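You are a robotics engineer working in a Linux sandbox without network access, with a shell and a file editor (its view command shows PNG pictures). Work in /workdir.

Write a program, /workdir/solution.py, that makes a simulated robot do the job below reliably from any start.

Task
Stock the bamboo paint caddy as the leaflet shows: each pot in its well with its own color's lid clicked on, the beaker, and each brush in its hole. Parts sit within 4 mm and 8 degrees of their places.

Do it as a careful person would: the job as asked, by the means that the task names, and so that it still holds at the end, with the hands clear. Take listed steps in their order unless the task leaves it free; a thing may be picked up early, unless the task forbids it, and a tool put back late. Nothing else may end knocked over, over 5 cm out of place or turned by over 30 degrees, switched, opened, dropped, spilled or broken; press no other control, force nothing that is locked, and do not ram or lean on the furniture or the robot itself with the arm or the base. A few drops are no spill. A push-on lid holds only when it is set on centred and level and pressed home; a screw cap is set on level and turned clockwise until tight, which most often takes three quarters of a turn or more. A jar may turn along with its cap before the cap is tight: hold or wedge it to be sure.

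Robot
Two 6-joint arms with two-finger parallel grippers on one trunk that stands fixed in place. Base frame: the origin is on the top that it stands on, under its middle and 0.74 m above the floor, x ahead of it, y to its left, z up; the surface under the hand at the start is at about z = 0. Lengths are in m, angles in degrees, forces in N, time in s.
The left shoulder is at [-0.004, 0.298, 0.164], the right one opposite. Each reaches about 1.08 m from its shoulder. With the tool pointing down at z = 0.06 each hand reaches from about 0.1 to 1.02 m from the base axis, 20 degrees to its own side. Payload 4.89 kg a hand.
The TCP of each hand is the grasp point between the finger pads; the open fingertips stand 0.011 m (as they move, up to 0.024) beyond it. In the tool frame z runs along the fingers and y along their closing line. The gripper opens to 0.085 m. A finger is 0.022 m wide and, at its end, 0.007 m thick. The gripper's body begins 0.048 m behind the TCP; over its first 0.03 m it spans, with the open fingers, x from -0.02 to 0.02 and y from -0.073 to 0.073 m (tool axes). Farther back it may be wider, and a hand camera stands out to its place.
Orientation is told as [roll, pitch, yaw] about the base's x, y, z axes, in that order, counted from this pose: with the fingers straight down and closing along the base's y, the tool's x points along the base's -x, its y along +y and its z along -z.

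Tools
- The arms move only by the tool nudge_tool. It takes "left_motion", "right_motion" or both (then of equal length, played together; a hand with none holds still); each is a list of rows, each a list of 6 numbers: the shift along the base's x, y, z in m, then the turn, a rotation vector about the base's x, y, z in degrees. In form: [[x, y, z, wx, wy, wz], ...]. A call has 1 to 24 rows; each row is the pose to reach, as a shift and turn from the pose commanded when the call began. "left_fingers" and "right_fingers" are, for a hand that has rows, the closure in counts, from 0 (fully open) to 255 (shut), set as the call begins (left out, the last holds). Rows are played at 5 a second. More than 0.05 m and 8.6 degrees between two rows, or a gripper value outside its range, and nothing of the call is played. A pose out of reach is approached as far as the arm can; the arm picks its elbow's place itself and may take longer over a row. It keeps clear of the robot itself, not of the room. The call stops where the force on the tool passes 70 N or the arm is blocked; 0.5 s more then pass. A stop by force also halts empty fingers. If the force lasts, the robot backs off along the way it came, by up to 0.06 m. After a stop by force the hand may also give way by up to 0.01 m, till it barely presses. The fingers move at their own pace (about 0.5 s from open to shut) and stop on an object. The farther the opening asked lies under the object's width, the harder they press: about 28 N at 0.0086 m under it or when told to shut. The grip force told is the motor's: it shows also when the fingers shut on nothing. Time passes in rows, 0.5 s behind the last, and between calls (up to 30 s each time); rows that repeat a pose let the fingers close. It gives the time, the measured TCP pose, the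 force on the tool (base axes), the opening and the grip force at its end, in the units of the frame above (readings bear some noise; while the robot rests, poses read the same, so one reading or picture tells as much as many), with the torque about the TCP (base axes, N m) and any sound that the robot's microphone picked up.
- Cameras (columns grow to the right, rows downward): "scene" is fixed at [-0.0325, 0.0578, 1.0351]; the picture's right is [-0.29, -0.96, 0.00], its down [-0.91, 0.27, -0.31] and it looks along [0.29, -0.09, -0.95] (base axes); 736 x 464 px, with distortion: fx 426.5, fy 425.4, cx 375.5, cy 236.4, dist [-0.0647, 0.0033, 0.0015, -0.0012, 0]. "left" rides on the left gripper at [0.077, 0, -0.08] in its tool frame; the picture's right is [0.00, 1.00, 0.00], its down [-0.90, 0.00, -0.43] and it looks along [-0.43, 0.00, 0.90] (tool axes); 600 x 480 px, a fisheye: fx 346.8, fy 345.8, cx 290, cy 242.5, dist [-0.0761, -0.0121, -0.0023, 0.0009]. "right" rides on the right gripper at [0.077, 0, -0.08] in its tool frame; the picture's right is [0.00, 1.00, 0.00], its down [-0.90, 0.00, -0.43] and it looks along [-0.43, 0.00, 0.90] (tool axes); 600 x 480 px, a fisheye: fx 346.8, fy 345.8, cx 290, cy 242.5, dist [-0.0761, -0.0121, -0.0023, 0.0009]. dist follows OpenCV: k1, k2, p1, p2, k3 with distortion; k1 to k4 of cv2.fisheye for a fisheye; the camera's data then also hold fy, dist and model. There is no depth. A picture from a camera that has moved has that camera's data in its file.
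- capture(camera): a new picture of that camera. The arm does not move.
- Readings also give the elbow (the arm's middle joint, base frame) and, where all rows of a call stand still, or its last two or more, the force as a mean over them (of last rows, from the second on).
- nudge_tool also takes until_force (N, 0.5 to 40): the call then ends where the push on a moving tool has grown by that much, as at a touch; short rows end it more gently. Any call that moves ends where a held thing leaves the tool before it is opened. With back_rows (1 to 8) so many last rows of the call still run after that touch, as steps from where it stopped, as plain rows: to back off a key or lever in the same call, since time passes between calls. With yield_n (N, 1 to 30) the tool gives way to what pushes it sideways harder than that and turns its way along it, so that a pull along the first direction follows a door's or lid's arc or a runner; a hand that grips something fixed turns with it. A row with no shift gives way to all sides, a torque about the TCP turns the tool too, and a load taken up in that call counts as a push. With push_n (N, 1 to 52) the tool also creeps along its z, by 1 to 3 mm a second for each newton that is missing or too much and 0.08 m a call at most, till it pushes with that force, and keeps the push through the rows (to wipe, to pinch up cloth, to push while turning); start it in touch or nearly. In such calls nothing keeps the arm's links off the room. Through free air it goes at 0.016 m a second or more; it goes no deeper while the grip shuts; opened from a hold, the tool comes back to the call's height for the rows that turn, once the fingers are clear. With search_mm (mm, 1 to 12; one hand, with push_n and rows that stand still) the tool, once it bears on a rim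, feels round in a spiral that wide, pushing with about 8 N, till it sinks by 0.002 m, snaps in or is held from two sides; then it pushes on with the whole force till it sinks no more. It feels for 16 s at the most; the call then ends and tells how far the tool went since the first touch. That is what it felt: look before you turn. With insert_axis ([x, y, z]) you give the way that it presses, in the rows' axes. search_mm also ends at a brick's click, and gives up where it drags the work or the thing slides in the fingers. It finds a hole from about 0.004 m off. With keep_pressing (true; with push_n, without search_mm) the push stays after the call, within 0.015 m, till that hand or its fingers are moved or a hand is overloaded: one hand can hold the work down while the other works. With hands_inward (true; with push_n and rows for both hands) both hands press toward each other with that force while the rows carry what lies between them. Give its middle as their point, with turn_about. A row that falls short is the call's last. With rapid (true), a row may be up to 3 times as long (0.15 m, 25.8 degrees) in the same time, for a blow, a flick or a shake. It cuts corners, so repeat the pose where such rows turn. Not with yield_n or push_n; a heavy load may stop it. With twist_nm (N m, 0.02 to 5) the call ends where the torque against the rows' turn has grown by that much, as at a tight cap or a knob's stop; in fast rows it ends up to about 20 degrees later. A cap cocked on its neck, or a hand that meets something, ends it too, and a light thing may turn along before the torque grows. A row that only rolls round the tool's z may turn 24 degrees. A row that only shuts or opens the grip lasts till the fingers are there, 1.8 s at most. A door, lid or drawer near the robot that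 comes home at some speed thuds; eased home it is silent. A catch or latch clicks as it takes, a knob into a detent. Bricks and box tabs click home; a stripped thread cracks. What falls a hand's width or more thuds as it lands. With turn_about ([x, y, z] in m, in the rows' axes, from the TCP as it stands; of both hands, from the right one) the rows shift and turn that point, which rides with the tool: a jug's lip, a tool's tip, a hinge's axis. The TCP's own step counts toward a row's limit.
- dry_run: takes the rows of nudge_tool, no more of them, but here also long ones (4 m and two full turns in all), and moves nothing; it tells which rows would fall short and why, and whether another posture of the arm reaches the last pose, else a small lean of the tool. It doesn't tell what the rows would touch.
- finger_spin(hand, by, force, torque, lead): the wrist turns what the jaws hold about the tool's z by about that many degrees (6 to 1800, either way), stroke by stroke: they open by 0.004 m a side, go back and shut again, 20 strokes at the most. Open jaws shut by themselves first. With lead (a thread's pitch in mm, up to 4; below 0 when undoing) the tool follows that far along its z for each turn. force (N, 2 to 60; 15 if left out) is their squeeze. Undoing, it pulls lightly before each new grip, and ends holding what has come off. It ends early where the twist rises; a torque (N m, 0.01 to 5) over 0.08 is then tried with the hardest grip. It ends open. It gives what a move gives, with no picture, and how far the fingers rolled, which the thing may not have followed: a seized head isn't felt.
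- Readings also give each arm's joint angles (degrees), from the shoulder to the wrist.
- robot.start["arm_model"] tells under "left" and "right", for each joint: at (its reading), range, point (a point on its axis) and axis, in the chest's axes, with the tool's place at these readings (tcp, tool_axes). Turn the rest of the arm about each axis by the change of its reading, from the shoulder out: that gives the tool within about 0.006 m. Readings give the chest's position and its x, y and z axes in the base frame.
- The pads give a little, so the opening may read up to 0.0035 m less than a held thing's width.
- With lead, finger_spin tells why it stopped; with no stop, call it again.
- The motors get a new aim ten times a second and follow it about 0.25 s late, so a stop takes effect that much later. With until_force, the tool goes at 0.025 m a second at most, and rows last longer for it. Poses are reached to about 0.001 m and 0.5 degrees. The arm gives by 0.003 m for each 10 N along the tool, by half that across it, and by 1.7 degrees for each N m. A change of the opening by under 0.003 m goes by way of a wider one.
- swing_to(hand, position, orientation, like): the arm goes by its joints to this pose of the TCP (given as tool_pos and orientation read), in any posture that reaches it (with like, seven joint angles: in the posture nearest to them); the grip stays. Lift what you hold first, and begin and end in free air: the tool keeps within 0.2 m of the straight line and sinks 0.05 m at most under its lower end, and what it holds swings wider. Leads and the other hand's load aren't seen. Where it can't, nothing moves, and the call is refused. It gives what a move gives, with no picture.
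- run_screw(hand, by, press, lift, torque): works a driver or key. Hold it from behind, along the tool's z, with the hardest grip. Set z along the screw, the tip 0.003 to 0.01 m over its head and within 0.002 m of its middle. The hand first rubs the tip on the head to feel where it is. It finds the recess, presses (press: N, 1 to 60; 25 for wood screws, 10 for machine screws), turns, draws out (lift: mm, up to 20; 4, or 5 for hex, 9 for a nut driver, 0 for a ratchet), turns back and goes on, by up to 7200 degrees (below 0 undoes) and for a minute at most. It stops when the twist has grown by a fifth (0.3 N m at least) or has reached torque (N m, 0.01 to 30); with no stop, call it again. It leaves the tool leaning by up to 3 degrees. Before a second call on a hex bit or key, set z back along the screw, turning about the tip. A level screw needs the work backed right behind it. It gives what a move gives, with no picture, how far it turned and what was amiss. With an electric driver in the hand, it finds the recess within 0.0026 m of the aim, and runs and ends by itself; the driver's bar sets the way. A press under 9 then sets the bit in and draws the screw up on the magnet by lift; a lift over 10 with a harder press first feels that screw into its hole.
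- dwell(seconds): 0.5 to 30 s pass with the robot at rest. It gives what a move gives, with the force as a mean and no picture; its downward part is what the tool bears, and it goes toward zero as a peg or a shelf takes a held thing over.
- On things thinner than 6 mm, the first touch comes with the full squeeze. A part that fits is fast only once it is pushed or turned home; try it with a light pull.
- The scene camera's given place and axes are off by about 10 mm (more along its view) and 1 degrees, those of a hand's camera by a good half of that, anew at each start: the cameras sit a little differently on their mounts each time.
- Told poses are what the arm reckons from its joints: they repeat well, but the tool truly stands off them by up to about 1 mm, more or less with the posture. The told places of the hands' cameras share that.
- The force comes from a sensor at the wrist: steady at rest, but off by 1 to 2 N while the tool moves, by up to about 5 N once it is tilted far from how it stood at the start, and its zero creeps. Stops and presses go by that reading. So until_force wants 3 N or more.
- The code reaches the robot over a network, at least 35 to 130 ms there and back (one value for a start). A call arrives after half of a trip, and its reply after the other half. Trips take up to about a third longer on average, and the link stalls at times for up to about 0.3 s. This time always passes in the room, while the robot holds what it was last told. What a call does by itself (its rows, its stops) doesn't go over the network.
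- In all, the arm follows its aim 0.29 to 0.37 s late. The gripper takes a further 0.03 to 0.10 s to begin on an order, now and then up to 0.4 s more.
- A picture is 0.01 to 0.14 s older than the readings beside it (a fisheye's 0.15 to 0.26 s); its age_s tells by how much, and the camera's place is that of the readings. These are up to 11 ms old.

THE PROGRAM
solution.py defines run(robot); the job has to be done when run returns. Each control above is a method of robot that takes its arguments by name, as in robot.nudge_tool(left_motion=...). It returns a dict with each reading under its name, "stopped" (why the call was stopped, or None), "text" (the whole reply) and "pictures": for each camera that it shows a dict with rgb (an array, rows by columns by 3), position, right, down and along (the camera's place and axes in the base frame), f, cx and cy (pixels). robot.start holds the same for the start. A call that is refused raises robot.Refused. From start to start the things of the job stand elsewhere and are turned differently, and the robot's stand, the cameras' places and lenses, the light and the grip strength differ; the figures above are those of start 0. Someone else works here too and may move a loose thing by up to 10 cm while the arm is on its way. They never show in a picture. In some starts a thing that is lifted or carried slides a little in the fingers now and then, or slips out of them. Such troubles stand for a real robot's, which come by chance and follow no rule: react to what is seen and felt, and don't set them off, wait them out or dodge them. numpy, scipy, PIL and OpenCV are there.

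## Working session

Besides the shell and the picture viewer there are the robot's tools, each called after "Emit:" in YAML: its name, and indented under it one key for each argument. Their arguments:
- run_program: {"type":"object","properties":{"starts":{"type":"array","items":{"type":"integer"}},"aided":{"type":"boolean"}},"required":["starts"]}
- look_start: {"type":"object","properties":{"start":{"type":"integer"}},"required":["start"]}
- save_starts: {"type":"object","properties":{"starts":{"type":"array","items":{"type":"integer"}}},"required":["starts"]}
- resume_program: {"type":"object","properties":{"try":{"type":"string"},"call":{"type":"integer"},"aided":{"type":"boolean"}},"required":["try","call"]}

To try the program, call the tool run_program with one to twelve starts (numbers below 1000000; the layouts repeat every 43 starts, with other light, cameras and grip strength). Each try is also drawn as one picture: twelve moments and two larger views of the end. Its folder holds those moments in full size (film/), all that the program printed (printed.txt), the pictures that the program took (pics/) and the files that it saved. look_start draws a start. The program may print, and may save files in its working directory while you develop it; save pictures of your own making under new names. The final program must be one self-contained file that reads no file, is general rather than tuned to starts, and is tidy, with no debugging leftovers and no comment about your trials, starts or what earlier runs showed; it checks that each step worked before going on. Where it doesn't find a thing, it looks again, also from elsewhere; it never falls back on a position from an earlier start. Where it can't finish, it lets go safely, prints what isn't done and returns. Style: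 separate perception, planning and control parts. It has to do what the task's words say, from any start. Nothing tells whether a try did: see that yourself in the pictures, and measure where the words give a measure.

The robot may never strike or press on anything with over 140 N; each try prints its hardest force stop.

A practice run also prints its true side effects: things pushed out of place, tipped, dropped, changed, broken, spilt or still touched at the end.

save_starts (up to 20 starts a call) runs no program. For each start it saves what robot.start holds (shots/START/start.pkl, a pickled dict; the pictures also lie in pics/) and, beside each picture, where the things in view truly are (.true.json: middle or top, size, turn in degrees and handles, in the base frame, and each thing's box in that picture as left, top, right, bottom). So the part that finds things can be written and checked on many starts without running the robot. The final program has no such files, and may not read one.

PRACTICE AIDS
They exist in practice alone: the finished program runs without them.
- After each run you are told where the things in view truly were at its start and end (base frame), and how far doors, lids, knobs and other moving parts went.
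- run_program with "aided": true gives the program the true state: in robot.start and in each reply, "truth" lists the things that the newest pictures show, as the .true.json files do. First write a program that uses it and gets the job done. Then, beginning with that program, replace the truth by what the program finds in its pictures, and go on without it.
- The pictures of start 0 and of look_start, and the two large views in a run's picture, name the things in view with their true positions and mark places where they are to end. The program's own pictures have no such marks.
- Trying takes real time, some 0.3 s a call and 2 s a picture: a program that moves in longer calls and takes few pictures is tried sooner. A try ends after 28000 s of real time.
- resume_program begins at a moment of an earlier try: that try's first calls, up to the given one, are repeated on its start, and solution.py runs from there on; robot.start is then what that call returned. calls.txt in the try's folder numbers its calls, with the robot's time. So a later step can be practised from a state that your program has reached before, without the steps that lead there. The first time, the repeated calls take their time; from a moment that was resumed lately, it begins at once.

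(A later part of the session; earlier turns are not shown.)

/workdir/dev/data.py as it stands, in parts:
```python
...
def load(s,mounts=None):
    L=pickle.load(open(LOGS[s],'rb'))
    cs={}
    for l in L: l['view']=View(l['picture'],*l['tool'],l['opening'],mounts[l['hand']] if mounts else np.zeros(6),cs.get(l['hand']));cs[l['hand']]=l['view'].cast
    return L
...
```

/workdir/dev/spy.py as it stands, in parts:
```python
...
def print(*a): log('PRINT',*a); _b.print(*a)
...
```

View /workdir/runs/011_start0/film.png

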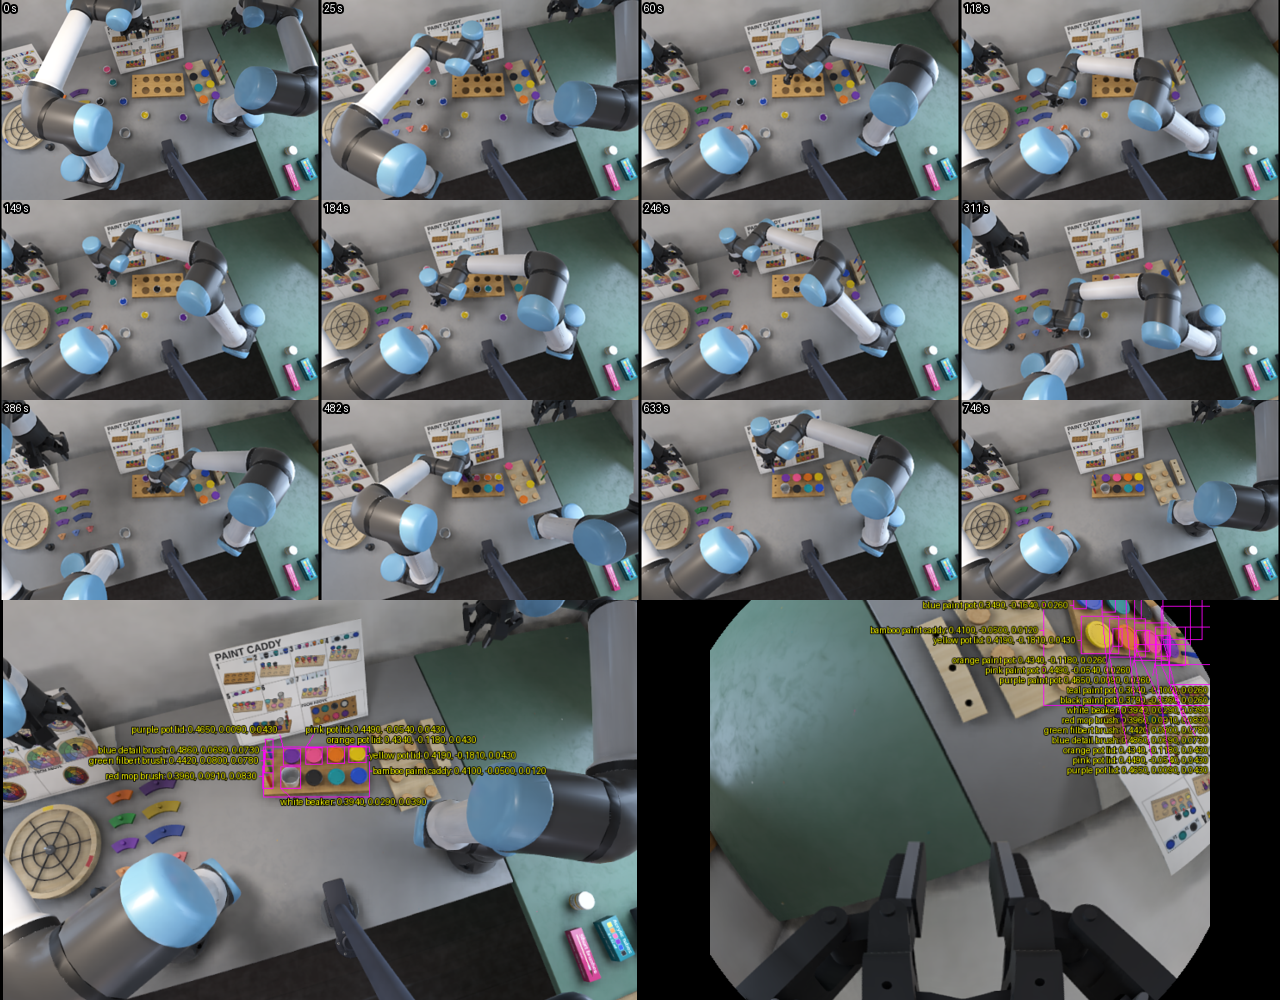

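```bash
cd /workdir && du -sh runs/011_start0 && grep -n "SURVEY\|STOCKED" runs/011_start0/spy.txt | cut -c1-220 | sed -n '1,3p;$p'; grep -B9 -A8 "moved while" runs/011_start0/spy.txt | cut -c1-200; grep -B36 "STOCKED (('brush', 'green" runs/011_start0/spy.txt | cut -c1-190
```

```text
141M	runs/011_start0
48:   # SURVEY [410.  -50.6  76.9] [557.5 -55.6   0.6] 18 [array([-6. , -0.4, -4.1, -0.2, -0.1,  0.2]), array([-2.6,  0.4, -0.1,  0.2,  0.1, -0.3])] 51
83:   # STOCKED (('pot', 'black'),) True 53
116:   # STOCKED (('pot', 'teal'),) True 55
681:   # STOCKED (('brush', 'red'),) True 80
   # fit confirm ('pot', 'purple') [463.8   9.4   8. ] [ 0.3 -0.6  0. ] [-0. -0.] sup 0.90 view 1.00
   # STOCKED (('pot', 'purple'),) True 60
141 dry_run
142 242.6 r 18 [0.5921, 0.2252, 0.118] [0.1, 0.2, 79.6] F [-0.1, -0.6, 0.1] w 0.0552 0.0
143 capture stock attempt fetch
   # fit confirm ('pot', 'pink') [592.9 224.9   0. ] [ 0.  -0.4  0. ] [-0.1 -0.1] sup 0.82 view 1.00
144 244.8 r 6 [0.5931, 0.2249, 0.0705] [0.1, 0.2, 80.1] F [0.0, 0.0, 0.3] w 0.0552 0.1
145 capture stock attempt fetch
   # fit fetch ('pot', 'pink') [592.9 224.9   0. ] [0. 0. 0.] [-0.1 -0.1] sup 0.00 view 0.00
   # PRINT pink pot: it moved while the hand came down
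146 246.5 r 4 [0.5931, 0.2249, 0.0706] [0.1, 0.2, 80.1] F [0.0, 0.3, 0.2] w 0.0552 0.0
147 dry_run
148 250.3 r 6 [0.593, 0.2248, 0.1183] [-0.5, -0.3, 80.1] F [-0.1, -0.9, 0.4] w 0.0552 0.2
149 capture stock attempt fetch
   # fit confirm ('pot', 'pink') [592.9 224.9   0. ] [0. 0. 0.] [-0.1 -0.1] sup 0.00 view 0.00
   # PRINT pink pot: it needs another approach
150 252.3 r 4 [0.593, 0.2247, 0.1183] [0.0, -0.3, 80.1] F [-0.3, -0.5, 0.4] w 0.0552 0.1
151 dry_run
426 639.3 r 1 [0.4856, 0.0699, 0.1221] [-0.3, -0.4, 50.2] F [-0.8, -0.5, 0.2] w 0.012 19.2
427 642.6 r 14 [0.4857, 0.07, 0.1007] [-0.1, -0.5, 50.2] F [0.1, 0.8, 1.1] w 0.012 19.7 stopped in row 14 (right hand): the force on the tool changed by as much as was asked; the commanded p
428 644.0 r 2 [0.4857, 0.0699, 0.1007] [-0.1, -0.5, 50.2] F [-0.3, 0.4, 1.1] w 0.026 0.0
429 645.9 r 6 [0.4854, 0.0698, 0.1752] [-0.1, -0.5, 50.2] F [-0.1, 0.4, 0.0] w 0.026 0.1
430 capture g stock attempt
   # fit confirm ('brush', 'blue') [485.3  69.7   8. ] [-0.9  0.4  0. ] [0.1 0.1] sup 0.95 view 1.00
   # STOCKED (('brush', 'blue'),) True 80
431 dry_run
432 651.7 r 23 [0.3352, -0.4289, 0.1834] [0.3, 0.1, -20.1] F [0.1, -0.2, -0.6] w 0.03 0.1
433 capture stock attempt fetch
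   # fit confirm ('brush', 'green') [ 337.1 -430.4    6. ] [ 2.2 -1.6  0. ] [0.1 0. ] sup 0.95 view 1.00
434 653.9 r 6 [0.337, -0.4307, 0.136] [-0.2, 0.1, -20.1] F [-0.3, -0.3, 0.7] w 0.03 0.0
435 capture stock attempt fetch
   # fit fetch ('brush', 'green') [ 336.7 -430.3    6. ] [-0.3  0.1  0. ] [0.2 0. ] sup 0.98 view 1.00
436 655.0 r 1 [0.3373, -0.4297, 0.1361] [-0.2, -0.4, -19.6] F [-0.2, -0.5, 1.1] w 0.03 0.0
437 656.0 r 1 [0.3371, -0.4307, 0.1359] [0.3, 0.1, -20.1] F [0.7, 0.1, 0.7] w 0.03 0.0
438 656.9 r 1 [0.3363, -0.4304, 0.1358] [-0.2, 0.1, -20.1] F [0.1, -0.6, 0.5] w 0.03 0.0
439 657.9 r 1 [0.3377, -0.4297, 0.1359] [0.3, 0.1, -20.1] F [0.1, -0.4, 1.0] w 0.03 0.0
440 659.9 r 6 [0.3374, -0.4296, 0.1086] [0.3, 0.1, -20.1] F [0.3, -0.6, 0.4] w 0.03 0.1
441 661.2 r 2 [0.3375, -0.4297, 0.1087] [0.3, 0.1, -20.1] F [-0.6, -1.2, 1.0] w 0.0115 18.5
442 663.2 r 6 [0.3374, -0.4294, 0.1833] [-0.2, 0.1, -20.1] F [-0.5, -0.2, -0.5] w 0.0115 18.9
443 dry_run
444 668.4 r 21 [0.4412, 0.0805, 0.2059] [0.2, -0.5, 10.2] F [0.1, -0.5, 0.1] w 0.0115 18.4
445 capture attempt seat carry
   # fit measure_load ('brush', 'green') [441.1  80.6 103.4] [-0.8  1.   0.2] [-0.1  0.2] sup 0.96 view 0.86
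   # load ('brush', 'green') [  0.9  -0.2 102.5] [-0.4  0.4]
   # caddy [411.  -50.4  76.9]
446 670.6 r 6 [0.4413, 0.0806, 0.1321] [-0.3, -0.3, 10.2] F [-0.7, -0.2, 0.1] w 0.0115 18.2
447 capture stock attempt seat
   # fit measure_load ('brush', 'green') [440.7  79.5  29.9] [-0.3 -0.3  0.3] [0.1 0.9] sup 0.96 view 0.86
   # load ('brush', 'green') [  1.3  -0.4 102.2] [-0.6  0.6]
448 674.1 r 14 [0.4415, 0.0805, 0.1107] [-0.3, -0.3, 10.2] F [0.3, -0.4, 1.2] w 0.0115 18.0 stopped in row 14 (right hand): the force on the tool changed by as much as was asked; the command
449 675.5 r 2 [0.4415, 0.0805, 0.1106] [-0.3, -0.3, 9.7] F [0.0, -1.0, 0.3] w 0.0264 0.0
450 677.4 r 6 [0.4413, 0.0806, 0.1855] [0.4, 0.0, 9.7] F [-0.1, -0.1, 0.3] w 0.0264 0.0
451 capture g stock attempt
   # fit confirm ('brush', 'green') [441.5  79.9   8. ] [ 0.2 -0.2  0. ] [0.1 0.1] sup 1.00 view 1.00
   # STOCKED (('brush', 'green'),) True 80
```

```bash
cd /workdir && ls runs/011_start0 runs/011_start0/film; ls runs/011_start0/pics | tail -4; tail -3 runs/011_start0/calls.txt | cut -c1-200; cat runs/011_start0/printed.txt; python - <<'E'
import pickle
f=open('/workdir/runs/011_start0/spy.pkl','rb');r=pickle.load(f);print(r['reply']['truth'][9])
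E
grep -B14 "STOCKED (('lid', 'teal" runs/011_start0/spy.txt | cut -c1-250
```

```text
runs/011_start0:
calls.txt
film
film.png
pics
printed.txt
solution.py
spy.pkl
spy.txt

runs/011_start0/film:
00_0s.png
01_25s.png
02_60s.png
03_118s.png
04_149s.png
05_184s.png
06_246s.png
07_311s.png
08_386s.png
09_482s.png
10_633s.png
11_746s.png
540_right.json
540_right.png
545_right.json
545_right.png
502 743.7 s nudge_tool
503 743.9 s dry_run
504 745.5 s nudge_tool
pink pot: it moved while the hand came down
pink pot: it needs another approach
The caddy is stocked.
{'name': 'red mop brush', 'centre': [0.397, -0.432, 0.081], 'size': [0.018, 0.018, 0.15], 'yaw': -91.0, 'tilt': 0, 'foot_top_z': [0.006, 0.156]}
   # fit confirm ('pot', 'teal') [ 363.2 -100.     8. ] [ 0.1 -0.4  0. ] [-0.  -0.1] sup 0.88 view 1.00
259 411.7 r 7 [0.3644, -0.0991, 0.0655] [0.0, -0.1, 40.2] F [-0.6, 0.1, -0.4] w 0.0512 19.5
260 412.7 r 1 [0.3644, -0.1003, 0.0654] [-0.3, 0.3, 40.2] F [-0.2, -0.2, -0.1] w 0.0512 19.5
261 413.6 r 1 [0.3644, -0.1002, 0.0654] [0.0, -0.1, 39.6] F [-0.9, -0.3, 0.2] w 0.0512 19.2
262 414.8 r 2 [0.3643, -0.1003, 0.0654] [0.0, -0.1, 39.7] F [-0.7, -0.6, 0.0] w 0.0512 19.3
263 capture stock attempt seat
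   # fit measure_load ('lid', 'teal') [ 363.4 -100.4   50.9] [-0.  -0.   0.1] [ 0.9 -1.3] sup 0.86 view 0.89
   # load ('lid', 'teal') [ 0.8  0.5 14.5] [ 0.1 -1.6]
264 415.9 r 1 [0.3643, -0.0996, 0.065] [0.4, 0.2, 40.2] F [-0.4, -0.3, -0.1] w 0.0512 19.2
265 418.6 r 10 [0.3649, -0.0992, 0.0539] [0.2, 0.1, 40.1] F [0.3, 0.0, 0.9] w 0.0512 19.6 heard: snap stopped in row 10 (right hand): the force on the tool changed by as much as was asked; the commanded pose now lies on the row's line, as far along a
266 419.9 r 2 [0.3649, -0.0992, 0.0539] [0.2, 0.2, 40.1] F [0.1, 0.1, 0.1] w 0.06 0.1
267 422.1 r 6 [0.3639, -0.0996, 0.1293] [-0.1, 0.2, 40.2] F [0.2, -0.4, 0.7] w 0.06 0.1
268 capture g stock attempt
   # fit confirm ('lid', 'teal') [364.3 -99.2  38.8] [1.1 0.4 0.1] [-0. -0.] sup 0.92 view 1.00
   # STOCKED (('lid', 'teal'),) True 73
```

Emit:
run_program:
  starts: [1,2,4,5,6,7,8,9,10,12,20,24]
  aided: true

```text
start 1: the program ran to its end; ended at 625 s after 423 calls; force stops 0; side effects: cd lid yellow is still touched; picture: runs/012_start1/film.png
truly, at the start (base frame, m): bamboo paint caddy middle [0.296, -0.184, 0.012], turned 13.0 degrees; yellow paint pot middle [0.176, 0.14, 0.018], turned -17.0 degrees; orange paint pot middle [0.131, 0.0, 0.018], turned -100.0 degrees; pink paint pot middle [0.336, 0.12, 0.018], turned -86.0 degrees; purple paint pot middle [0.351, 0.051, 0.018], turned -60.0 degrees; blue paint pot middle [0.49, -0.007, 0.018], turned 27.0 degrees; teal paint pot middle [0.237, -0.003, 0.018], turned 22.0 degrees; black paint pot middle [0.415, 0.138, 0.018], turned -129.0 degrees; white beaker middle [0.498, 0.215, 0.031], turned -114.0 degrees; red mop brush middle [0.435, -0.49, 0.081], turned -92.0 degrees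; green filbert brush middle [0.375, -0.488, 0.076], turned -92.0 degrees; blue detail brush middle [0.495, -0.492, 0.071], turned -92.0 degrees; yellow pot lid middle [0.342, -0.413, 0.024], turned -91.0 degrees; orange pot lid middle [0.265, -0.333, 0.024], turned -91.0 degrees; pink pot lid middle [0.499, -0.337, 0.024], turned -91.0 degrees; purple pot lid middle [0.264, -0.411, 0.024], turned -91.0 degrees
truly, at the end (base frame, m): bamboo paint caddy middle [0.296, -0.184, 0.012], turned 13.0 degrees; yellow paint pot middle [0.184, -0.25, 0.026], turned -26.0 degrees; orange paint pot middle [0.248, -0.234, 0.026], turned -109.0 degrees; pink paint pot middle [0.311, -0.22, 0.026], turned -126.0 degrees; purple paint pot middle [0.374, -0.206, 0.026], turned -119.0 degrees; blue paint pot middle [0.167, -0.179, 0.026], turned 36.0 degrees; teal paint pot middle [0.231, -0.165, 0.026], turned 3.0 degrees; black paint pot middle [0.294, -0.15, 0.026], turned -149.0 degrees; white beaker middle [0.498, 0.215, 0.031], turned -114.0 degrees; red mop brush middle [0.435, -0.49, 0.081], turned -92.0 degrees; green filbert brush middle [0.375, -0.488, 0.076], turned -92.0 degrees; blue detail brush middle [0.495, -0.492, 0.071], turned -92.0 degrees; yellow pot lid middle [0.48, 0.468, 0.37], turned -35.0 degrees; orange pot lid middle [0.253, -0.234, 0.045], turned -51.0 degrees; pink pot lid middle [0.311, -0.22, 0.043], turned -80.0 degrees; purple pot lid middle [0.374, -0.206, 0.043], turned -72.0 degrees
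yellow lid: it does not go home
yellow lid: it does not go home
yellow lid: there is no room to set it down
yellow lid: there is no room to set it down
yellow lid: there is no room to set it down
yellow lid: there is no room to set it down
Stopped: there is no room to set it down
Not done: yellow lid, white beaker, blue brush, green brush, red brush

start 2: the program ran to its end; ended at 656 s after 494 calls; force stops 0; side effects: none; picture: runs/012_start2/film.png
truly, at the start (base frame, m): bamboo paint caddy middle [0.264, -0.067, 0.012], turned 70.0 degrees; yellow paint pot middle [0.126, 0.275, 0.018], turned 135.0 degrees; orange paint pot middle [0.458, 0.141, 0.018], turned -94.0 degrees; pink paint pot middle [0.25, 0.205, 0.018], turned -173.0 degrees; purple paint pot middle [0.372, 0.184, 0.018], turned 74.0 degrees; blue paint pot middle [0.127, 0.157, 0.018], turned 33.0 degrees; teal paint pot middle [0.396, 0.266, 0.018], turned -74.0 degrees; black paint pot middle [0.479, 0.077, 0.018], turned 7.0 degrees; white beaker middle [0.645, 0.216, 0.031], turned -168.0 degrees; red mop brush middle [0.378, -0.453, 0.081], turned -89.0 degrees; green filbert brush middle [0.318, -0.454, 0.076], turned -89.0 degrees; blue detail brush middle [0.438, -0.452, 0.071], turned -89.0 degrees; yellow pot lid middle [0.338, -0.367, 0.024], turned -88.0 degrees; orange pot lid middle [0.258, -0.291, 0.024], turned -88.0 degrees; pink pot lid middle [0.492, -0.285, 0.024], turned -88.0 degrees; purple pot lid middle [0.26, -0.369, 0.024], turned -88.0 degrees
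truly, at the end (base frame, m): bamboo paint caddy middle [0.264, -0.067, 0.012], turned 70.0 degrees; yellow paint pot middle [0.258, -0.197, 0.026], turned -26.0 degrees; orange paint pot middle [0.279, -0.136, 0.026], turned -134.0 degrees; pink paint pot middle [0.302, -0.075, 0.026], turned 158.0 degrees; purple paint pot middle [0.325, -0.014, 0.026], turned 55.0 degrees; blue paint pot middle [0.189, -0.172, 0.026], turned 12.0 degrees; teal paint pot middle [0.212, -0.111, 0.026], turned -85.0 degrees; black paint pot middle [0.234, -0.051, 0.026], turned -24.0 degrees; white beaker middle [0.258, 0.014, 0.039], turned 161.0 degrees; red mop brush middle [0.267, 0.075, 0.083], turned -60.0 degrees; green filbert brush middle [0.31, 0.06, 0.078], turned -69.0 degrees; blue detail brush middle [0.354, 0.044, 0.073], turned -20.0 degrees; yellow pot lid middle [0.258, -0.197, 0.043], turned -99.0 degrees; orange pot lid middle [0.279, -0.136, 0.043], turned -98.0 degrees; pink pot lid middle [0.302, -0.075, 0.043], turned -119.0 degrees; purple pot lid middle [0.325, -0.014, 0.043], turned -98.0 degrees
The caddy is stocked.

start 4: the program ran to its end; ended at 677 s after 481 calls; force stops 0; side effects: none; picture: runs/012_start4/film.png
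truly, at the start (base frame, m): bamboo paint caddy middle [0.385, -0.084, 0.012], turned -90.0 degrees; yellow paint pot middle [0.458, 0.137, 0.018], turned 112.0 degrees; orange paint pot middle [0.063, 0.174, 0.018], turned -174.0 degrees; pink paint pot middle [0.244, 0.083, 0.018], turned 171.0 degrees; purple paint pot middle [0.128, -0.096, 0.018], turned 131.0 degrees; blue paint pot middle [0.148, 0.116, 0.018], turned -170.0 degrees; teal paint pot middle [0.301, 0.203, 0.018], turned -121.0 degrees; black paint pot middle [0.406, 0.252, 0.018], turned 33.0 degrees; white beaker middle [0.545, 0.255, 0.031], turned -75.0 degrees; red mop brush middle [0.453, -0.44, 0.081], turned -102.0 degrees; green filbert brush middle [0.394, -0.428, 0.076], turned -102.0 degrees; blue detail brush middle [0.512, -0.453, 0.071], turned -102.0 degrees; yellow pot lid middle [0.336, -0.36, 0.024], turned -90.0 degrees; orange pot lid middle [0.258, -0.282, 0.024], turned -90.0 degrees; pink pot lid middle [0.492, -0.282, 0.024], turned -90.0 degrees; purple pot lid middle [0.258, -0.36, 0.024], turned -90.0 degrees
truly, at the end (base frame, m): bamboo paint caddy middle [0.385, -0.084, 0.012], turned -90.0 degrees; yellow paint pot middle [0.348, 0.039, 0.026], turned 114.0 degrees; orange paint pot middle [0.348, -0.025, 0.026], turned 145.0 degrees; pink paint pot middle [0.349, -0.091, 0.026], turned 142.0 degrees; purple paint pot middle [0.349, -0.156, 0.026], turned 82.0 degrees; blue paint pot middle [0.42, 0.041, 0.026], turned 160.0 degrees; teal paint pot middle [0.42, -0.024, 0.026], turned -150.0 degrees; white beaker middle [0.42, -0.158, 0.039], turned -96.0 degrees; red mop brush middle [0.432, -0.217, 0.083], turned -62.0 degrees; green filbert brush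 middle [0.386, -0.217, 0.078], turned -53.0 degrees; blue detail brush middle [0.339, -0.218, 0.073], turned -63.0 degrees; yellow pot lid middle [0.348, 0.039, 0.043], turned -70.0 degrees; orange pot lid middle [0.348, -0.025, 0.043], turned -81.0 degrees; pink pot lid middle [0.349, -0.091, 0.043], turned -40.0 degrees; purple pot lid middle [0.349, -0.156, 0.043], turned -88.0 degrees; blue pot lid middle [0.42, 0.041, 0.043], turned 30.0 degrees
The caddy is stocked.

start 5: the program ran to its end; ended at 686 s after 536 calls; force stops 0; side effects: cd lid purple is still touched; picture: runs/012_start5/film.png
truly, at the start (base frame, m): bamboo paint caddy middle [0.246, -0.203, 0.012], turned -165.0 degrees; yellow paint pot middle [0.504, -0.04, 0.018], turned -169.0 degrees; orange paint pot middle [0.403, 0.141, 0.018], turned 103.0 degrees; pink paint pot middle [0.31, 0.152, 0.018], turned 136.0 degrees; purple paint pot middle [0.263, -0.031, 0.018], turned -111.0 degrees; blue paint pot middle [0.378, -0.031, 0.018], turned -162.0 degrees; teal paint pot middle [0.369, 0.063, 0.018], turned -131.0 degrees; black paint pot middle [0.17, 0.004, 0.018], turned 38.0 degrees; white beaker middle [0.495, -0.25, 0.031], turned 174.0 degrees; red mop brush middle [0.503, -0.539, 0.081], turned -105.0 degrees; green filbert brush middle [0.445, -0.523, 0.076], turned -105.0 degrees; blue detail brush middle [0.561, -0.555, 0.071], turned -105.0 degrees; yellow pot lid middle [0.279, -0.447, 0.024], turned -91.0 degrees; orange pot lid middle [0.202, -0.368, 0.024], turned -91.0 degrees; pink pot lid middle [0.436, -0.372, 0.024], turned -91.0 degrees; purple pot lid middle [0.201, -0.446, 0.024], turned -91.0 degrees
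truly, at the end (base frame, m): bamboo paint caddy middle [0.246, -0.203, 0.012], turned -165.0 degrees; yellow paint pot middle [0.357, -0.134, 0.026], turned -169.0 degrees; orange paint pot middle [0.294, -0.151, 0.026], turned 83.0 degrees; pink paint pot middle [0.231, -0.167, 0.026], turned 116.0 degrees; purple paint pot middle [0.169, -0.183, 0.026], turned -122.0 degrees; blue paint pot middle [0.376, -0.204, 0.026], turned 168.0 degrees; teal paint pot middle [0.313, -0.221, 0.026], turned -161.0 degrees; black paint pot middle [0.25, -0.238, 0.026], turned -11.0 degrees; white beaker middle [0.495, -0.25, 0.031], turned 174.0 degrees; red mop brush middle [0.503, -0.539, 0.081], turned -105.0 degrees; green filbert brush middle [0.445, -0.523, 0.076], turned -105.0 degrees; blue detail brush middle [0.561, -0.555, 0.071], turned -105.0 degrees; yellow pot lid middle [0.279, -0.447, 0.024], turned -91.0 degrees; orange pot lid middle [0.202, -0.368, 0.024], turned -91.0 degrees; pink pot lid middle [0.436, -0.372, 0.024], turned -91.0 degrees; purple pot lid middle [0.48, 0.468, 0.368], turned 85.0 degrees
purple lid: it does not go home
purple lid: it does not go home
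purple lid: it does not go home
purple lid: it does not go home
purple lid: it does not go home
purple lid: it does not go home
Stopped: there is no room to set it down
Not done: purple lid, pink lid, orange lid, yellow lid, white beaker, blue brush, green brush, red brush

start 6: the program ran to its end; ended at 473 s after 332 calls; force stops 0; side effects: cd lid purple is still touched; picture: runs/012_start6/film.png
truly, at the start (base frame, m): bamboo paint caddy middle [0.183, -0.115, 0.012], turned -96.0 degrees; yellow paint pot middle [0.238, 0.206, 0.018], turned -71.0 degrees; orange paint pot middle [0.294, 0.094, 0.018], turned 49.0 degrees; pink paint pot middle [0.087, 0.11, 0.018], turned -14.0 degrees; purple paint pot middle [0.427, -0.145, 0.018], turned -26.0 degrees; blue paint pot middle [0.444, 0.044, 0.018], turned -165.0 degrees; teal paint pot middle [0.501, 0.223, 0.018], turned 3.0 degrees; black paint pot middle [0.479, 0.133, 0.018], turned 60.0 degrees; white beaker middle [0.342, -0.182, 0.031], turned -32.0 degrees; red mop brush middle [0.271, -0.498, 0.081], turned -86.0 degrees; green filbert brush middle [0.211, -0.502, 0.076], turned -86.0 degrees; blue detail brush middle [0.331, -0.494, 0.071], turned -86.0 degrees; yellow pot lid middle [0.277, -0.418, 0.024], turned -92.0 degrees; orange pot lid middle [0.201, -0.338, 0.024], turned -92.0 degrees; pink pot lid middle [0.435, -0.345, 0.024], turned -92.0 degrees; purple pot lid middle [0.199, -0.416, 0.024], turned -92.0 degrees
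truly, at the end (base frame, m): bamboo paint caddy middle [0.188, -0.114, 0.012], turned -95.0 degrees; yellow paint pot middle [0.16, 0.012, 0.026], turned -109.0 degrees; orange paint pot middle [0.154, -0.051, 0.026], turned 60.0 degrees; pink paint pot middle [0.149, -0.116, 0.026], turned -73.0 degrees; purple paint pot middle [0.145, -0.181, 0.026], turned 14.0 degrees; blue paint pot middle [0.232, 0.007, 0.026], turned -153.0 degrees; teal paint pot middle [0.226, -0.059, 0.026], turned 5.0 degrees; black paint pot middle [0.22, -0.123, 0.026], turned 60.0 degrees; white beaker middle [0.342, -0.182, 0.031], turned -32.0 degrees; red mop brush middle [0.271, -0.498, 0.081], turned -86.0 degrees; green filbert brush middle [0.211, -0.502, 0.076], turned -86.0 degrees; blue detail brush middle [0.331, -0.494, 0.071], turned -86.0 degrees; yellow pot lid middle [0.277, -0.418, 0.024], turned -92.0 degrees; orange pot lid middle [0.201, -0.338, 0.024], turned -92.0 degrees; pink pot lid middle [0.435, -0.345, 0.024], turned -92.0 degrees; purple pot lid middle [0.482, 0.468, 0.37], turned 101.0 degrees
purple lid: it does not go home
purple lid: there is no room to set it down
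purple lid: there is no room to set it down
purple lid: there is no room to set it down
purple lid: there is no room to set it down
purple lid: there is no room to set it down
Stopped: there is no room to set it down
Not done: purple lid, pink lid, orange lid, yellow lid, white beaker, blue brush, green brush, red brush

start 7: the program ran to its end; ended at 674 s after 463 calls; force stops 0; side effects: cd lid yellow is still touched; picture: runs/012_start7/film.png
truly, at the start (base frame, m): bamboo paint caddy middle [0.359, -0.137, 0.012], turned -90.0 degrees; yellow paint pot middle [0.229, 0.028, 0.018], turned -32.0 degrees; orange paint pot middle [0.525, 0.207, 0.018], turned -94.0 degrees; pink paint pot middle [0.133, -0.128, 0.018], turned 180.0 degrees; purple paint pot middle [0.218, -0.096, 0.018], turned 176.0 degrees; blue paint pot middle [0.136, -0.003, 0.018], turned -82.0 degrees; teal paint pot middle [0.323, 0.113, 0.018], turned 106.0 degrees; black paint pot middle [0.096, 0.2, 0.018], turned -92.0 degrees; white beaker middle [0.413, 0.093, 0.031], turned 61.0 degrees; red mop brush middle [0.324, -0.546, 0.081], turned -92.0 degrees; green filbert brush middle [0.264, -0.544, 0.076], turned -92.0 degrees; blue detail brush middle [0.384, -0.548, 0.071], turned -92.0 degrees; yellow pot lid middle [0.281, -0.469, 0.024], turned -88.0 degrees; orange pot lid middle [0.201, -0.394, 0.024], turned -88.0 degrees; pink pot lid middle [0.435, -0.386, 0.024], turned -88.0 degrees; purple pot lid middle [0.203, -0.472, 0.024], turned -88.0 degrees
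truly, at the end (base frame, m): bamboo paint caddy middle [0.358, -0.138, 0.012], turned -89.0 degrees; yellow paint pot middle [0.317, -0.015, 0.026], turned -34.0 degrees; orange paint pot middle [0.32, -0.081, 0.026], turned -101.0 degrees; pink paint pot middle [0.32, -0.145, 0.026], turned 160.0 degrees; purple paint pot middle [0.321, -0.208, 0.026], turned 156.0 degrees; blue paint pot middle [0.391, -0.014, 0.026], turned 176.0 degrees; teal paint pot middle [0.391, -0.079, 0.026], turned 92.0 degrees; black paint pot middle [0.392, -0.143, 0.026], turned -143.0 degrees; white beaker middle [0.413, 0.093, 0.031], turned 61.0 degrees; red mop brush middle [0.324, -0.546, 0.081], turned -92.0 degrees; green filbert brush middle [0.264, -0.544, 0.076], turned -92.0 degrees; blue detail brush middle [0.384, -0.548, 0.071], turned -92.0 degrees; yellow pot lid middle [0.484, 0.469, 0.374], turned 7.0 degrees; orange pot lid middle [0.32, -0.081, 0.043], turned 2.0 degrees; pink pot lid middle [0.32, -0.145, 0.043], turned -80.0 degrees; purple pot lid middle [0.321, -0.208, 0.043], turned 2.0 degrees
teal pot: it moved while the hand came down
teal pot: it was not where it had been
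yellow lid: it does not go home
yellow lid: it does not go home
yellow lid: there is no room to set it down
yellow lid: there is no room to set it down
yellow lid: there is no room to set it down
yellow lid: there is no room to set it down
Stopped: there is no room to set it down
Not done: yellow lid, white beaker, blue brush, green brush, red brush

start 8: the program ran to its end; ended at 726 s after 542 calls; force stops 0; side effects: none; picture: runs/012_start8/film.png
truly, at the start (base frame, m): bamboo paint caddy middle [0.445, -0.053, 0.012], turned -87.0 degrees; yellow paint pot middle [0.339, 0.192, 0.018], turned 36.0 degrees; orange paint pot middle [0.382, 0.29, 0.018], turned 177.0 degrees; pink paint pot middle [0.273, 0.027, 0.018], turned -126.0 degrees; purple paint pot middle [0.3, -0.165, 0.018], turned -78.0 degrees; blue paint pot middle [0.246, -0.083, 0.018], turned -96.0 degrees; teal paint pot middle [0.534, 0.252, 0.018], turned 100.0 degrees; black paint pot middle [0.168, -0.09, 0.018], turned 5.0 degrees; white beaker middle [0.458, 0.278, 0.031], turned -89.0 degrees; red mop brush middle [0.382, -0.452, 0.081], turned -93.0 degrees; green filbert brush middle [0.322, -0.449, 0.076], turned -93.0 degrees; blue detail brush middle [0.442, -0.455, 0.071], turned -93.0 degrees; yellow pot lid middle [0.309, -0.371, 0.024], turned -87.0 degrees; orange pot lid middle [0.227, -0.298, 0.024], turned -87.0 degrees; pink pot lid middle [0.461, -0.286, 0.024], turned -87.0 degrees; purple pot lid middle [0.231, -0.375, 0.024], turned -87.0 degrees
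truly, at the end (base frame, m): bamboo paint caddy middle [0.445, -0.053, 0.012], turned -87.0 degrees; yellow paint pot middle [0.401, 0.068, 0.026], turned 26.0 degrees; orange paint pot middle [0.405, 0.004, 0.026], turned -162.0 degrees; pink paint pot middle [0.408, -0.06, 0.026], turned -143.0 degrees; blue paint pot middle [0.473, 0.074, 0.026], turned -104.0 degrees; teal paint pot middle [0.477, 0.008, 0.026], turned 120.0 degrees; white beaker middle [0.482, -0.125, 0.039], turned -139.0 degrees; red mop brush middle [0.497, -0.184, 0.083], turned -32.0 degrees; green filbert brush middle [0.451, -0.186, 0.078], turned -53.0 degrees; blue detail brush middle [0.406, -0.189, 0.073], turned -52.0 degrees; yellow pot lid middle [0.401, 0.068, 0.043], turned -97.0 degrees; orange pot lid middle [0.405, 0.004, 0.043], turned -7.0 degrees; pink pot lid middle [0.408, -0.06, 0.043], turned -84.0 degrees; purple pot lid middle [0.411, -0.127, 0.043], turned -7.0 degrees; blue pot lid middle [0.473, 0.074, 0.043], turned 14.0 degrees; teal pot lid middle [0.477, 0.008, 0.043], turned 3.0 degrees
blue pot: it moved while the hand came down
blue pot: it needs another approach
The caddy is stocked.

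start 9: the program ran to its end; ended at 651 s after 458 calls; force stops 0; side effects: none; picture: runs/012_start9/film.png
truly, at the start (base frame, m): bamboo paint caddy middle [0.416, -0.051, 0.012], turned -78.0 degrees; yellow paint pot middle [0.075, 0.109, 0.018], turned -24.0 degrees; orange paint pot middle [0.177, -0.082, 0.018], turned -77.0 degrees; pink paint pot middle [0.125, 0.245, 0.018], turned 169.0 degrees; purple paint pot middle [0.258, -0.108, 0.018], turned 20.0 degrees; blue paint pot middle [0.305, 0.239, 0.018], turned -160.0 degrees; teal paint pot middle [0.427, 0.274, 0.018], turned -164.0 degrees; black paint pot middle [0.222, 0.07, 0.018], turned 158.0 degrees; white beaker middle [0.545, 0.244, 0.031], turned 133.0 degrees; red mop brush middle [0.509, -0.446, 0.081], turned -92.0 degrees; green filbert brush middle [0.449, -0.444, 0.076], turned -92.0 degrees; blue detail brush middle [0.569, -0.448, 0.071], turned -92.0 degrees; yellow pot lid middle [0.323, -0.364, 0.024], turned -88.0 degrees; orange pot lid middle [0.243, -0.288, 0.024], turned -88.0 degrees; pink pot lid middle [0.476, -0.282, 0.024], turned -88.0 degrees; purple pot lid middle [0.245, -0.366, 0.024], turned -88.0 degrees
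truly, at the end (base frame, m): bamboo paint caddy middle [0.416, -0.051, 0.012], turned -78.0 degrees; yellow paint pot middle [0.354, 0.062, 0.026], turned 15.0 degrees; orange paint pot middle [0.368, -0.001, 0.026], turned -87.0 degrees; pink paint pot middle [0.381, -0.065, 0.026], turned 90.0 degrees; purple paint pot middle [0.394, -0.128, 0.026], turned 5.0 degrees; blue paint pot middle [0.425, 0.078, 0.026], turned 179.0 degrees; teal paint pot middle [0.437, 0.013, 0.026], turned -174.0 degrees; black paint pot middle [0.451, -0.05, 0.026], turned 130.0 degrees; white beaker middle [0.465, -0.117, 0.039], turned 114.0 degrees; red mop brush middle [0.489, -0.172, 0.083], turned -42.0 degrees; green filbert brush middle [0.444, -0.182, 0.078], turned -52.0 degrees; blue detail brush middle [0.399, -0.191, 0.073], turned -63.0 degrees; yellow pot lid middle [0.354, 0.062, 0.043], turned -71.0 degrees; orange pot lid middle [0.368, -0.001, 0.043], turned -69.0 degrees; pink pot lid middle [0.381, -0.065, 0.043], turned -76.0 degrees; purple pot lid middle [0.394, -0.128, 0.043], turned -86.0 degrees
The caddy is stocked.

start 10: the program ran to its end; ended at 634 s after 449 calls; force stops 0; side effects: none; picture: runs/012_start10/film.png
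truly, at the start (base frame, m): bamboo paint caddy middle [0.38, -0.065, 0.012], turned -90.0 degrees; yellow paint pot middle [0.498, -0.036, 0.018], turned 168.0 degrees; orange paint pot middle [0.191, 0.09, 0.018], turned 74.0 degrees; pink paint pot middle [0.266, 0.238, 0.018], turned -160.0 degrees; purple paint pot middle [0.494, 0.042, 0.018], turned -163.0 degrees; blue paint pot middle [0.242, 0.023, 0.018], turned 90.0 degrees; teal paint pot middle [0.393, 0.217, 0.018], turned -75.0 degrees; black paint pot middle [0.147, -0.01, 0.018], turned -133.0 degrees; white beaker middle [0.539, 0.223, 0.031], turned 60.0 degrees; red mop brush middle [0.368, -0.435, 0.081], turned -94.0 degrees; green filbert brush middle [0.308, -0.431, 0.076], turned -94.0 degrees; blue detail brush middle [0.428, -0.44, 0.071], turned -94.0 degrees; yellow pot lid middle [0.332, -0.357, 0.024], turned -90.0 degrees; orange pot lid middle [0.254, -0.279, 0.024], turned -90.0 degrees; pink pot lid middle [0.488, -0.281, 0.024], turned -90.0 degrees; purple pot lid middle [0.254, -0.357, 0.024], turned -90.0 degrees
truly, at the end (base frame, m): bamboo paint caddy middle [0.38, -0.065, 0.012], turned -90.0 degrees; yellow paint pot middle [0.343, 0.058, 0.026], turned 148.0 degrees; orange paint pot middle [0.343, -0.007, 0.026], turned 84.0 degrees; pink paint pot middle [0.342, -0.072, 0.026], turned 160.0 degrees; purple paint pot middle [0.343, -0.136, 0.026], turned -153.0 degrees; blue paint pot middle [0.414, 0.06, 0.026], turned 31.0 degrees; teal paint pot middle [0.415, -0.007, 0.026], turned -85.0 degrees; black paint pot middle [0.415, -0.072, 0.026], turned -142.0 degrees; white beaker middle [0.415, -0.139, 0.039], turned 29.0 degrees; red mop brush middle [0.427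, -0.199, 0.083], turned -44.0 degrees; green filbert brush middle [0.381, -0.198, 0.078], turned -55.0 degrees; blue detail brush middle [0.334, -0.199, 0.073], turned -55.0 degrees; yellow pot lid middle [0.343, 0.058, 0.043], turned -60.0 degrees; orange pot lid middle [0.343, -0.007, 0.043], turned -81.0 degrees; pink pot lid middle [0.342, -0.072, 0.043], turned -101.0 degrees; purple pot lid middle [0.343, -0.136, 0.043], turned -90.0 degrees
blue pot: it moved while the hand came down
blue pot: it needs another approach
The caddy is stocked.

start 12: the program ran to its end; ended at 1010 s after 558 calls; force stops 0; side effects: none; picture: runs/012_start12/film.png
truly, at the start (base frame, m): bamboo paint caddy middle [0.202, -0.186, 0.012], turned -170.0 degrees; yellow paint pot middle [0.114, 0.082, 0.018], turned -127.0 degrees; orange paint pot middle [0.289, -0.008, 0.018], turned -1.0 degrees; pink paint pot middle [0.293, 0.202, 0.018], turned -18.0 degrees; purple paint pot middle [0.427, -0.09, 0.018], turned -133.0 degrees; blue paint pot middle [0.328, 0.101, 0.018], turned -133.0 degrees; teal paint pot middle [0.231, 0.067, 0.018], turned -119.0 degrees; black paint pot middle [0.113, -0.021, 0.018], turned 92.0 degrees; white beaker middle [0.61, 0.065, 0.031], turned 45.0 degrees; red mop brush middle [0.339, -0.546, 0.081], turned -86.0 degrees; green filbert brush middle [0.279, -0.55, 0.076], turned -86.0 degrees; blue detail brush middle [0.399, -0.542, 0.071], turned -86.0 degrees; yellow pot lid middle [0.289, -0.463, 0.024], turned -93.0 degrees; orange pot lid middle [0.216, -0.38, 0.024], turned -93.0 degrees; pink pot lid middle [0.45, -0.394, 0.024], turned -93.0 degrees; purple pot lid middle [0.211, -0.458, 0.024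], turned -93.0 degrees
truly, at the end (base frame, m): bamboo paint caddy middle [0.202, -0.186, 0.012], turned -170.0 degrees; yellow paint pot middle [0.318, -0.127, 0.026], turned 172.0 degrees; orange paint pot middle [0.254, -0.139, 0.026], turned -12.0 degrees; pink paint pot middle [0.189, -0.15, 0.026], turned -38.0 degrees; blue paint pot middle [0.331, -0.197, 0.026], turned -163.0 degrees; teal paint pot middle [0.267, -0.21, 0.026], turned -159.0 degrees; white beaker middle [0.136, -0.233, 0.039], turned -25.0 degrees; red mop brush middle [0.339, -0.546, 0.081], turned -86.0 degrees; green filbert brush middle [0.071, -0.21, 0.078], turned 44.0 degrees; blue detail brush middle [0.061, -0.165, 0.073], turned -46.0 degrees; yellow pot lid middle [0.318, -0.127, 0.043], turned -54.0 degrees; orange pot lid middle [0.254, -0.139, 0.043], turned -3.0 degrees; pink pot lid middle [0.189, -0.15, 0.043], turned -24.0 degrees; purple pot lid middle [0.127, -0.161, 0.043], turned 16.0 degrees; blue pot lid middle [0.331, -0.197, 0.043], turned 16.0 degrees; teal pot lid middle [0.267, -0.21, 0.043], turned -64.0 degrees
black pot: it moved while the hand came down
black pot: it needs another approach
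yellow lid: it does not go home
red brush: the right hand has no clear path
red brush: the right hand has no clear path
red brush: the right hand has no clear path
red brush: the right hand has no clear path
red brush: the right hand has no clear path
red brush: the right hand has no clear path
Not done: red brush

start 20: the program ran to its end; ended at 760 s after 498 calls; force stops 0; side effects: none; picture: runs/012_start20/film.png
truly, at the start (base frame, m): bamboo paint caddy middle [0.404, -0.371, 0.012], turned -86.0 degrees; yellow paint pot middle [0.248, -0.366, 0.018], turned 172.0 degrees; orange paint pot middle [0.229, -0.282, 0.018], turned 93.0 degrees; pink paint pot middle [0.315, -0.069, 0.018], turned -134.0 degrees; purple paint pot middle [0.201, -0.065, 0.018], turned 56.0 degrees; blue paint pot middle [0.367, -0.142, 0.018], turned -82.0 degrees; teal paint pot middle [0.137, -0.254, 0.018], turned 123.0 degrees; black paint pot middle [0.132, -0.165, 0.018], turned -164.0 degrees; white beaker middle [0.461, -0.122, 0.031], turned 100.0 degrees; red mop brush middle [0.531, -0.7, 0.081], turned -76.0 degrees; green filbert brush middle [0.473, -0.714, 0.076], turned -76.0 degrees; blue detail brush middle [0.589, -0.686, 0.071], turned -76.0 degrees; yellow pot lid middle [0.242, -0.665, 0.024], turned -92.0 degrees; orange pot lid middle [0.166, -0.585, 0.024], turned -92.0 degrees; pink pot lid middle [0.4, -0.593, 0.024], turned -92.0 degrees; purple pot lid middle [0.164, -0.663, 0.024], turned -92.0 degrees
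truly, at the end (base frame, m): bamboo paint caddy middle [0.404, -0.371, 0.012], turned -86.0 degrees; yellow paint pot middle [0.358, -0.251, 0.026], turned -177.0 degrees; orange paint pot middle [0.363, -0.316, 0.026], turned 103.0 degrees; pink paint pot middle [0.366, -0.381, 0.026], turned 167.0 degrees; blue paint pot middle [0.43, -0.245, 0.026], turned -73.0 degrees; teal paint pot middle [0.434, -0.311, 0.026], turned 43.0 degrees; black paint pot middle [0.439, -0.375, 0.026], turned 145.0 degrees; white beaker middle [0.444, -0.443, 0.039], turned 40.0 degrees; red mop brush middle [0.461, -0.502, 0.083], turned -55.0 degrees; green filbert brush middle [0.415, -0.506, 0.078], turned -79.0 degrees; blue detail brush middle [0.369, -0.509, 0.073], turned -116.0 degrees; yellow pot lid middle [0.358, -0.251, 0.043], turned 38.0 degrees; orange pot lid middle [0.363, -0.316, 0.043], turned 17.0 degrees; pink pot lid middle [0.366, -0.381, 0.043], turned -92.0 degrees; purple pot lid middle [0.372, -0.446, 0.043], turned -12.0 degrees; blue pot lid middle [0.43, -0.245, 0.043], turned 19.0 degrees
orange lid: its pot does not show in its well
orange lid: its pot does not show in its well
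The caddy is stocked.

start 24: the program ran to its end; ended at 1767 s after 1166 calls; force stops 0; side effects: none; picture: runs/012_start24/film.png
truly, at the start (base frame, m): bamboo paint caddy middle [0.271, -0.079, 0.012], turned 2.0 degrees; yellow paint pot middle [0.349, 0.313, 0.018], turned 63.0 degrees; orange paint pot middle [0.269, 0.308, 0.018], turned 141.0 degrees; pink paint pot middle [0.296, 0.142, 0.018], turned 41.0 degrees; purple paint pot middle [0.091, 0.056, 0.018], turned 112.0 degrees; blue paint pot middle [0.195, 0.166, 0.018], turned -77.0 degrees; teal paint pot middle [0.118, 0.236, 0.018], turned -33.0 degrees; black paint pot middle [0.38, 0.058, 0.018], turned 69.0 degrees; white beaker middle [0.607, 0.175, 0.031], turned 18.0 degrees; red mop brush middle [0.262, -0.382, 0.081], turned -89.0 degrees; green filbert brush middle [0.202, -0.383, 0.076], turned -89.0 degrees; blue detail brush middle [0.322, -0.381, 0.071], turned -89.0 degrees; yellow pot lid middle [0.256, -0.312, 0.024], turned -91.0 degrees; orange pot lid middle [0.18, -0.232, 0.024], turned -91.0 degrees; pink pot lid middle [0.414, -0.238, 0.024], turned -91.0 degrees; purple pot lid middle [0.178, -0.31, 0.024], turned -91.0 degrees
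truly, at the end (base frame, m): bamboo paint caddy middle [0.271, -0.08, 0.012], turned 2.0 degrees; yellow paint pot middle [0.406, 0.3, 0.019], turned 90.0 degrees; orange paint pot middle [0.214, -0.121, 0.026], turned 131.0 degrees; pink paint pot middle [0.279, -0.118, 0.026], turned 21.0 degrees; purple paint pot middle [0.343, -0.116, 0.026], turned 62.0 degrees; blue paint pot middle [0.147, -0.05, 0.026], turned -96.0 degrees; teal paint pot middle [0.211, -0.048, 0.026], turned -93.0 degrees; black paint pot middle [0.275, -0.045, 0.026], turned 69.0 degrees; white beaker middle [0.344, -0.043, 0.039], turned 17.0 degrees; red mop brush middle [0.404, -0.029, 0.083], turned -79.0 degrees; green filbert brush middle [0.405, -0.075, 0.078], turned -8.0 degrees; blue detail brush middle [0.407, -0.12, 0.073], turned -138.0 degrees; yellow pot lid middle [0.256, -0.312, 0.024], turned -91.0 degrees; orange pot lid middle [0.214, -0.121, 0.043], turned -61.0 degrees; pink pot lid middle [0.279, -0.118, 0.043], turned -81.0 degrees; purple pot lid middle [0.343, -0.116, 0.043], turned -39.0 degrees
yellow pot: stopped in row 6 (right hand): the held thing left the tool; the commanded pose is now the measured one
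yellow pot: it was not where it had been
yellow pot: it was not where it had been
yellow pot: it was not where it had been
yellow pot: it was not where it had been
yellow pot: it was not where it had been
blue brush: it does not go home
blue brush: it does not go home
green brush: it does not show in its place
Not done: yellow pot, yellow lid
```

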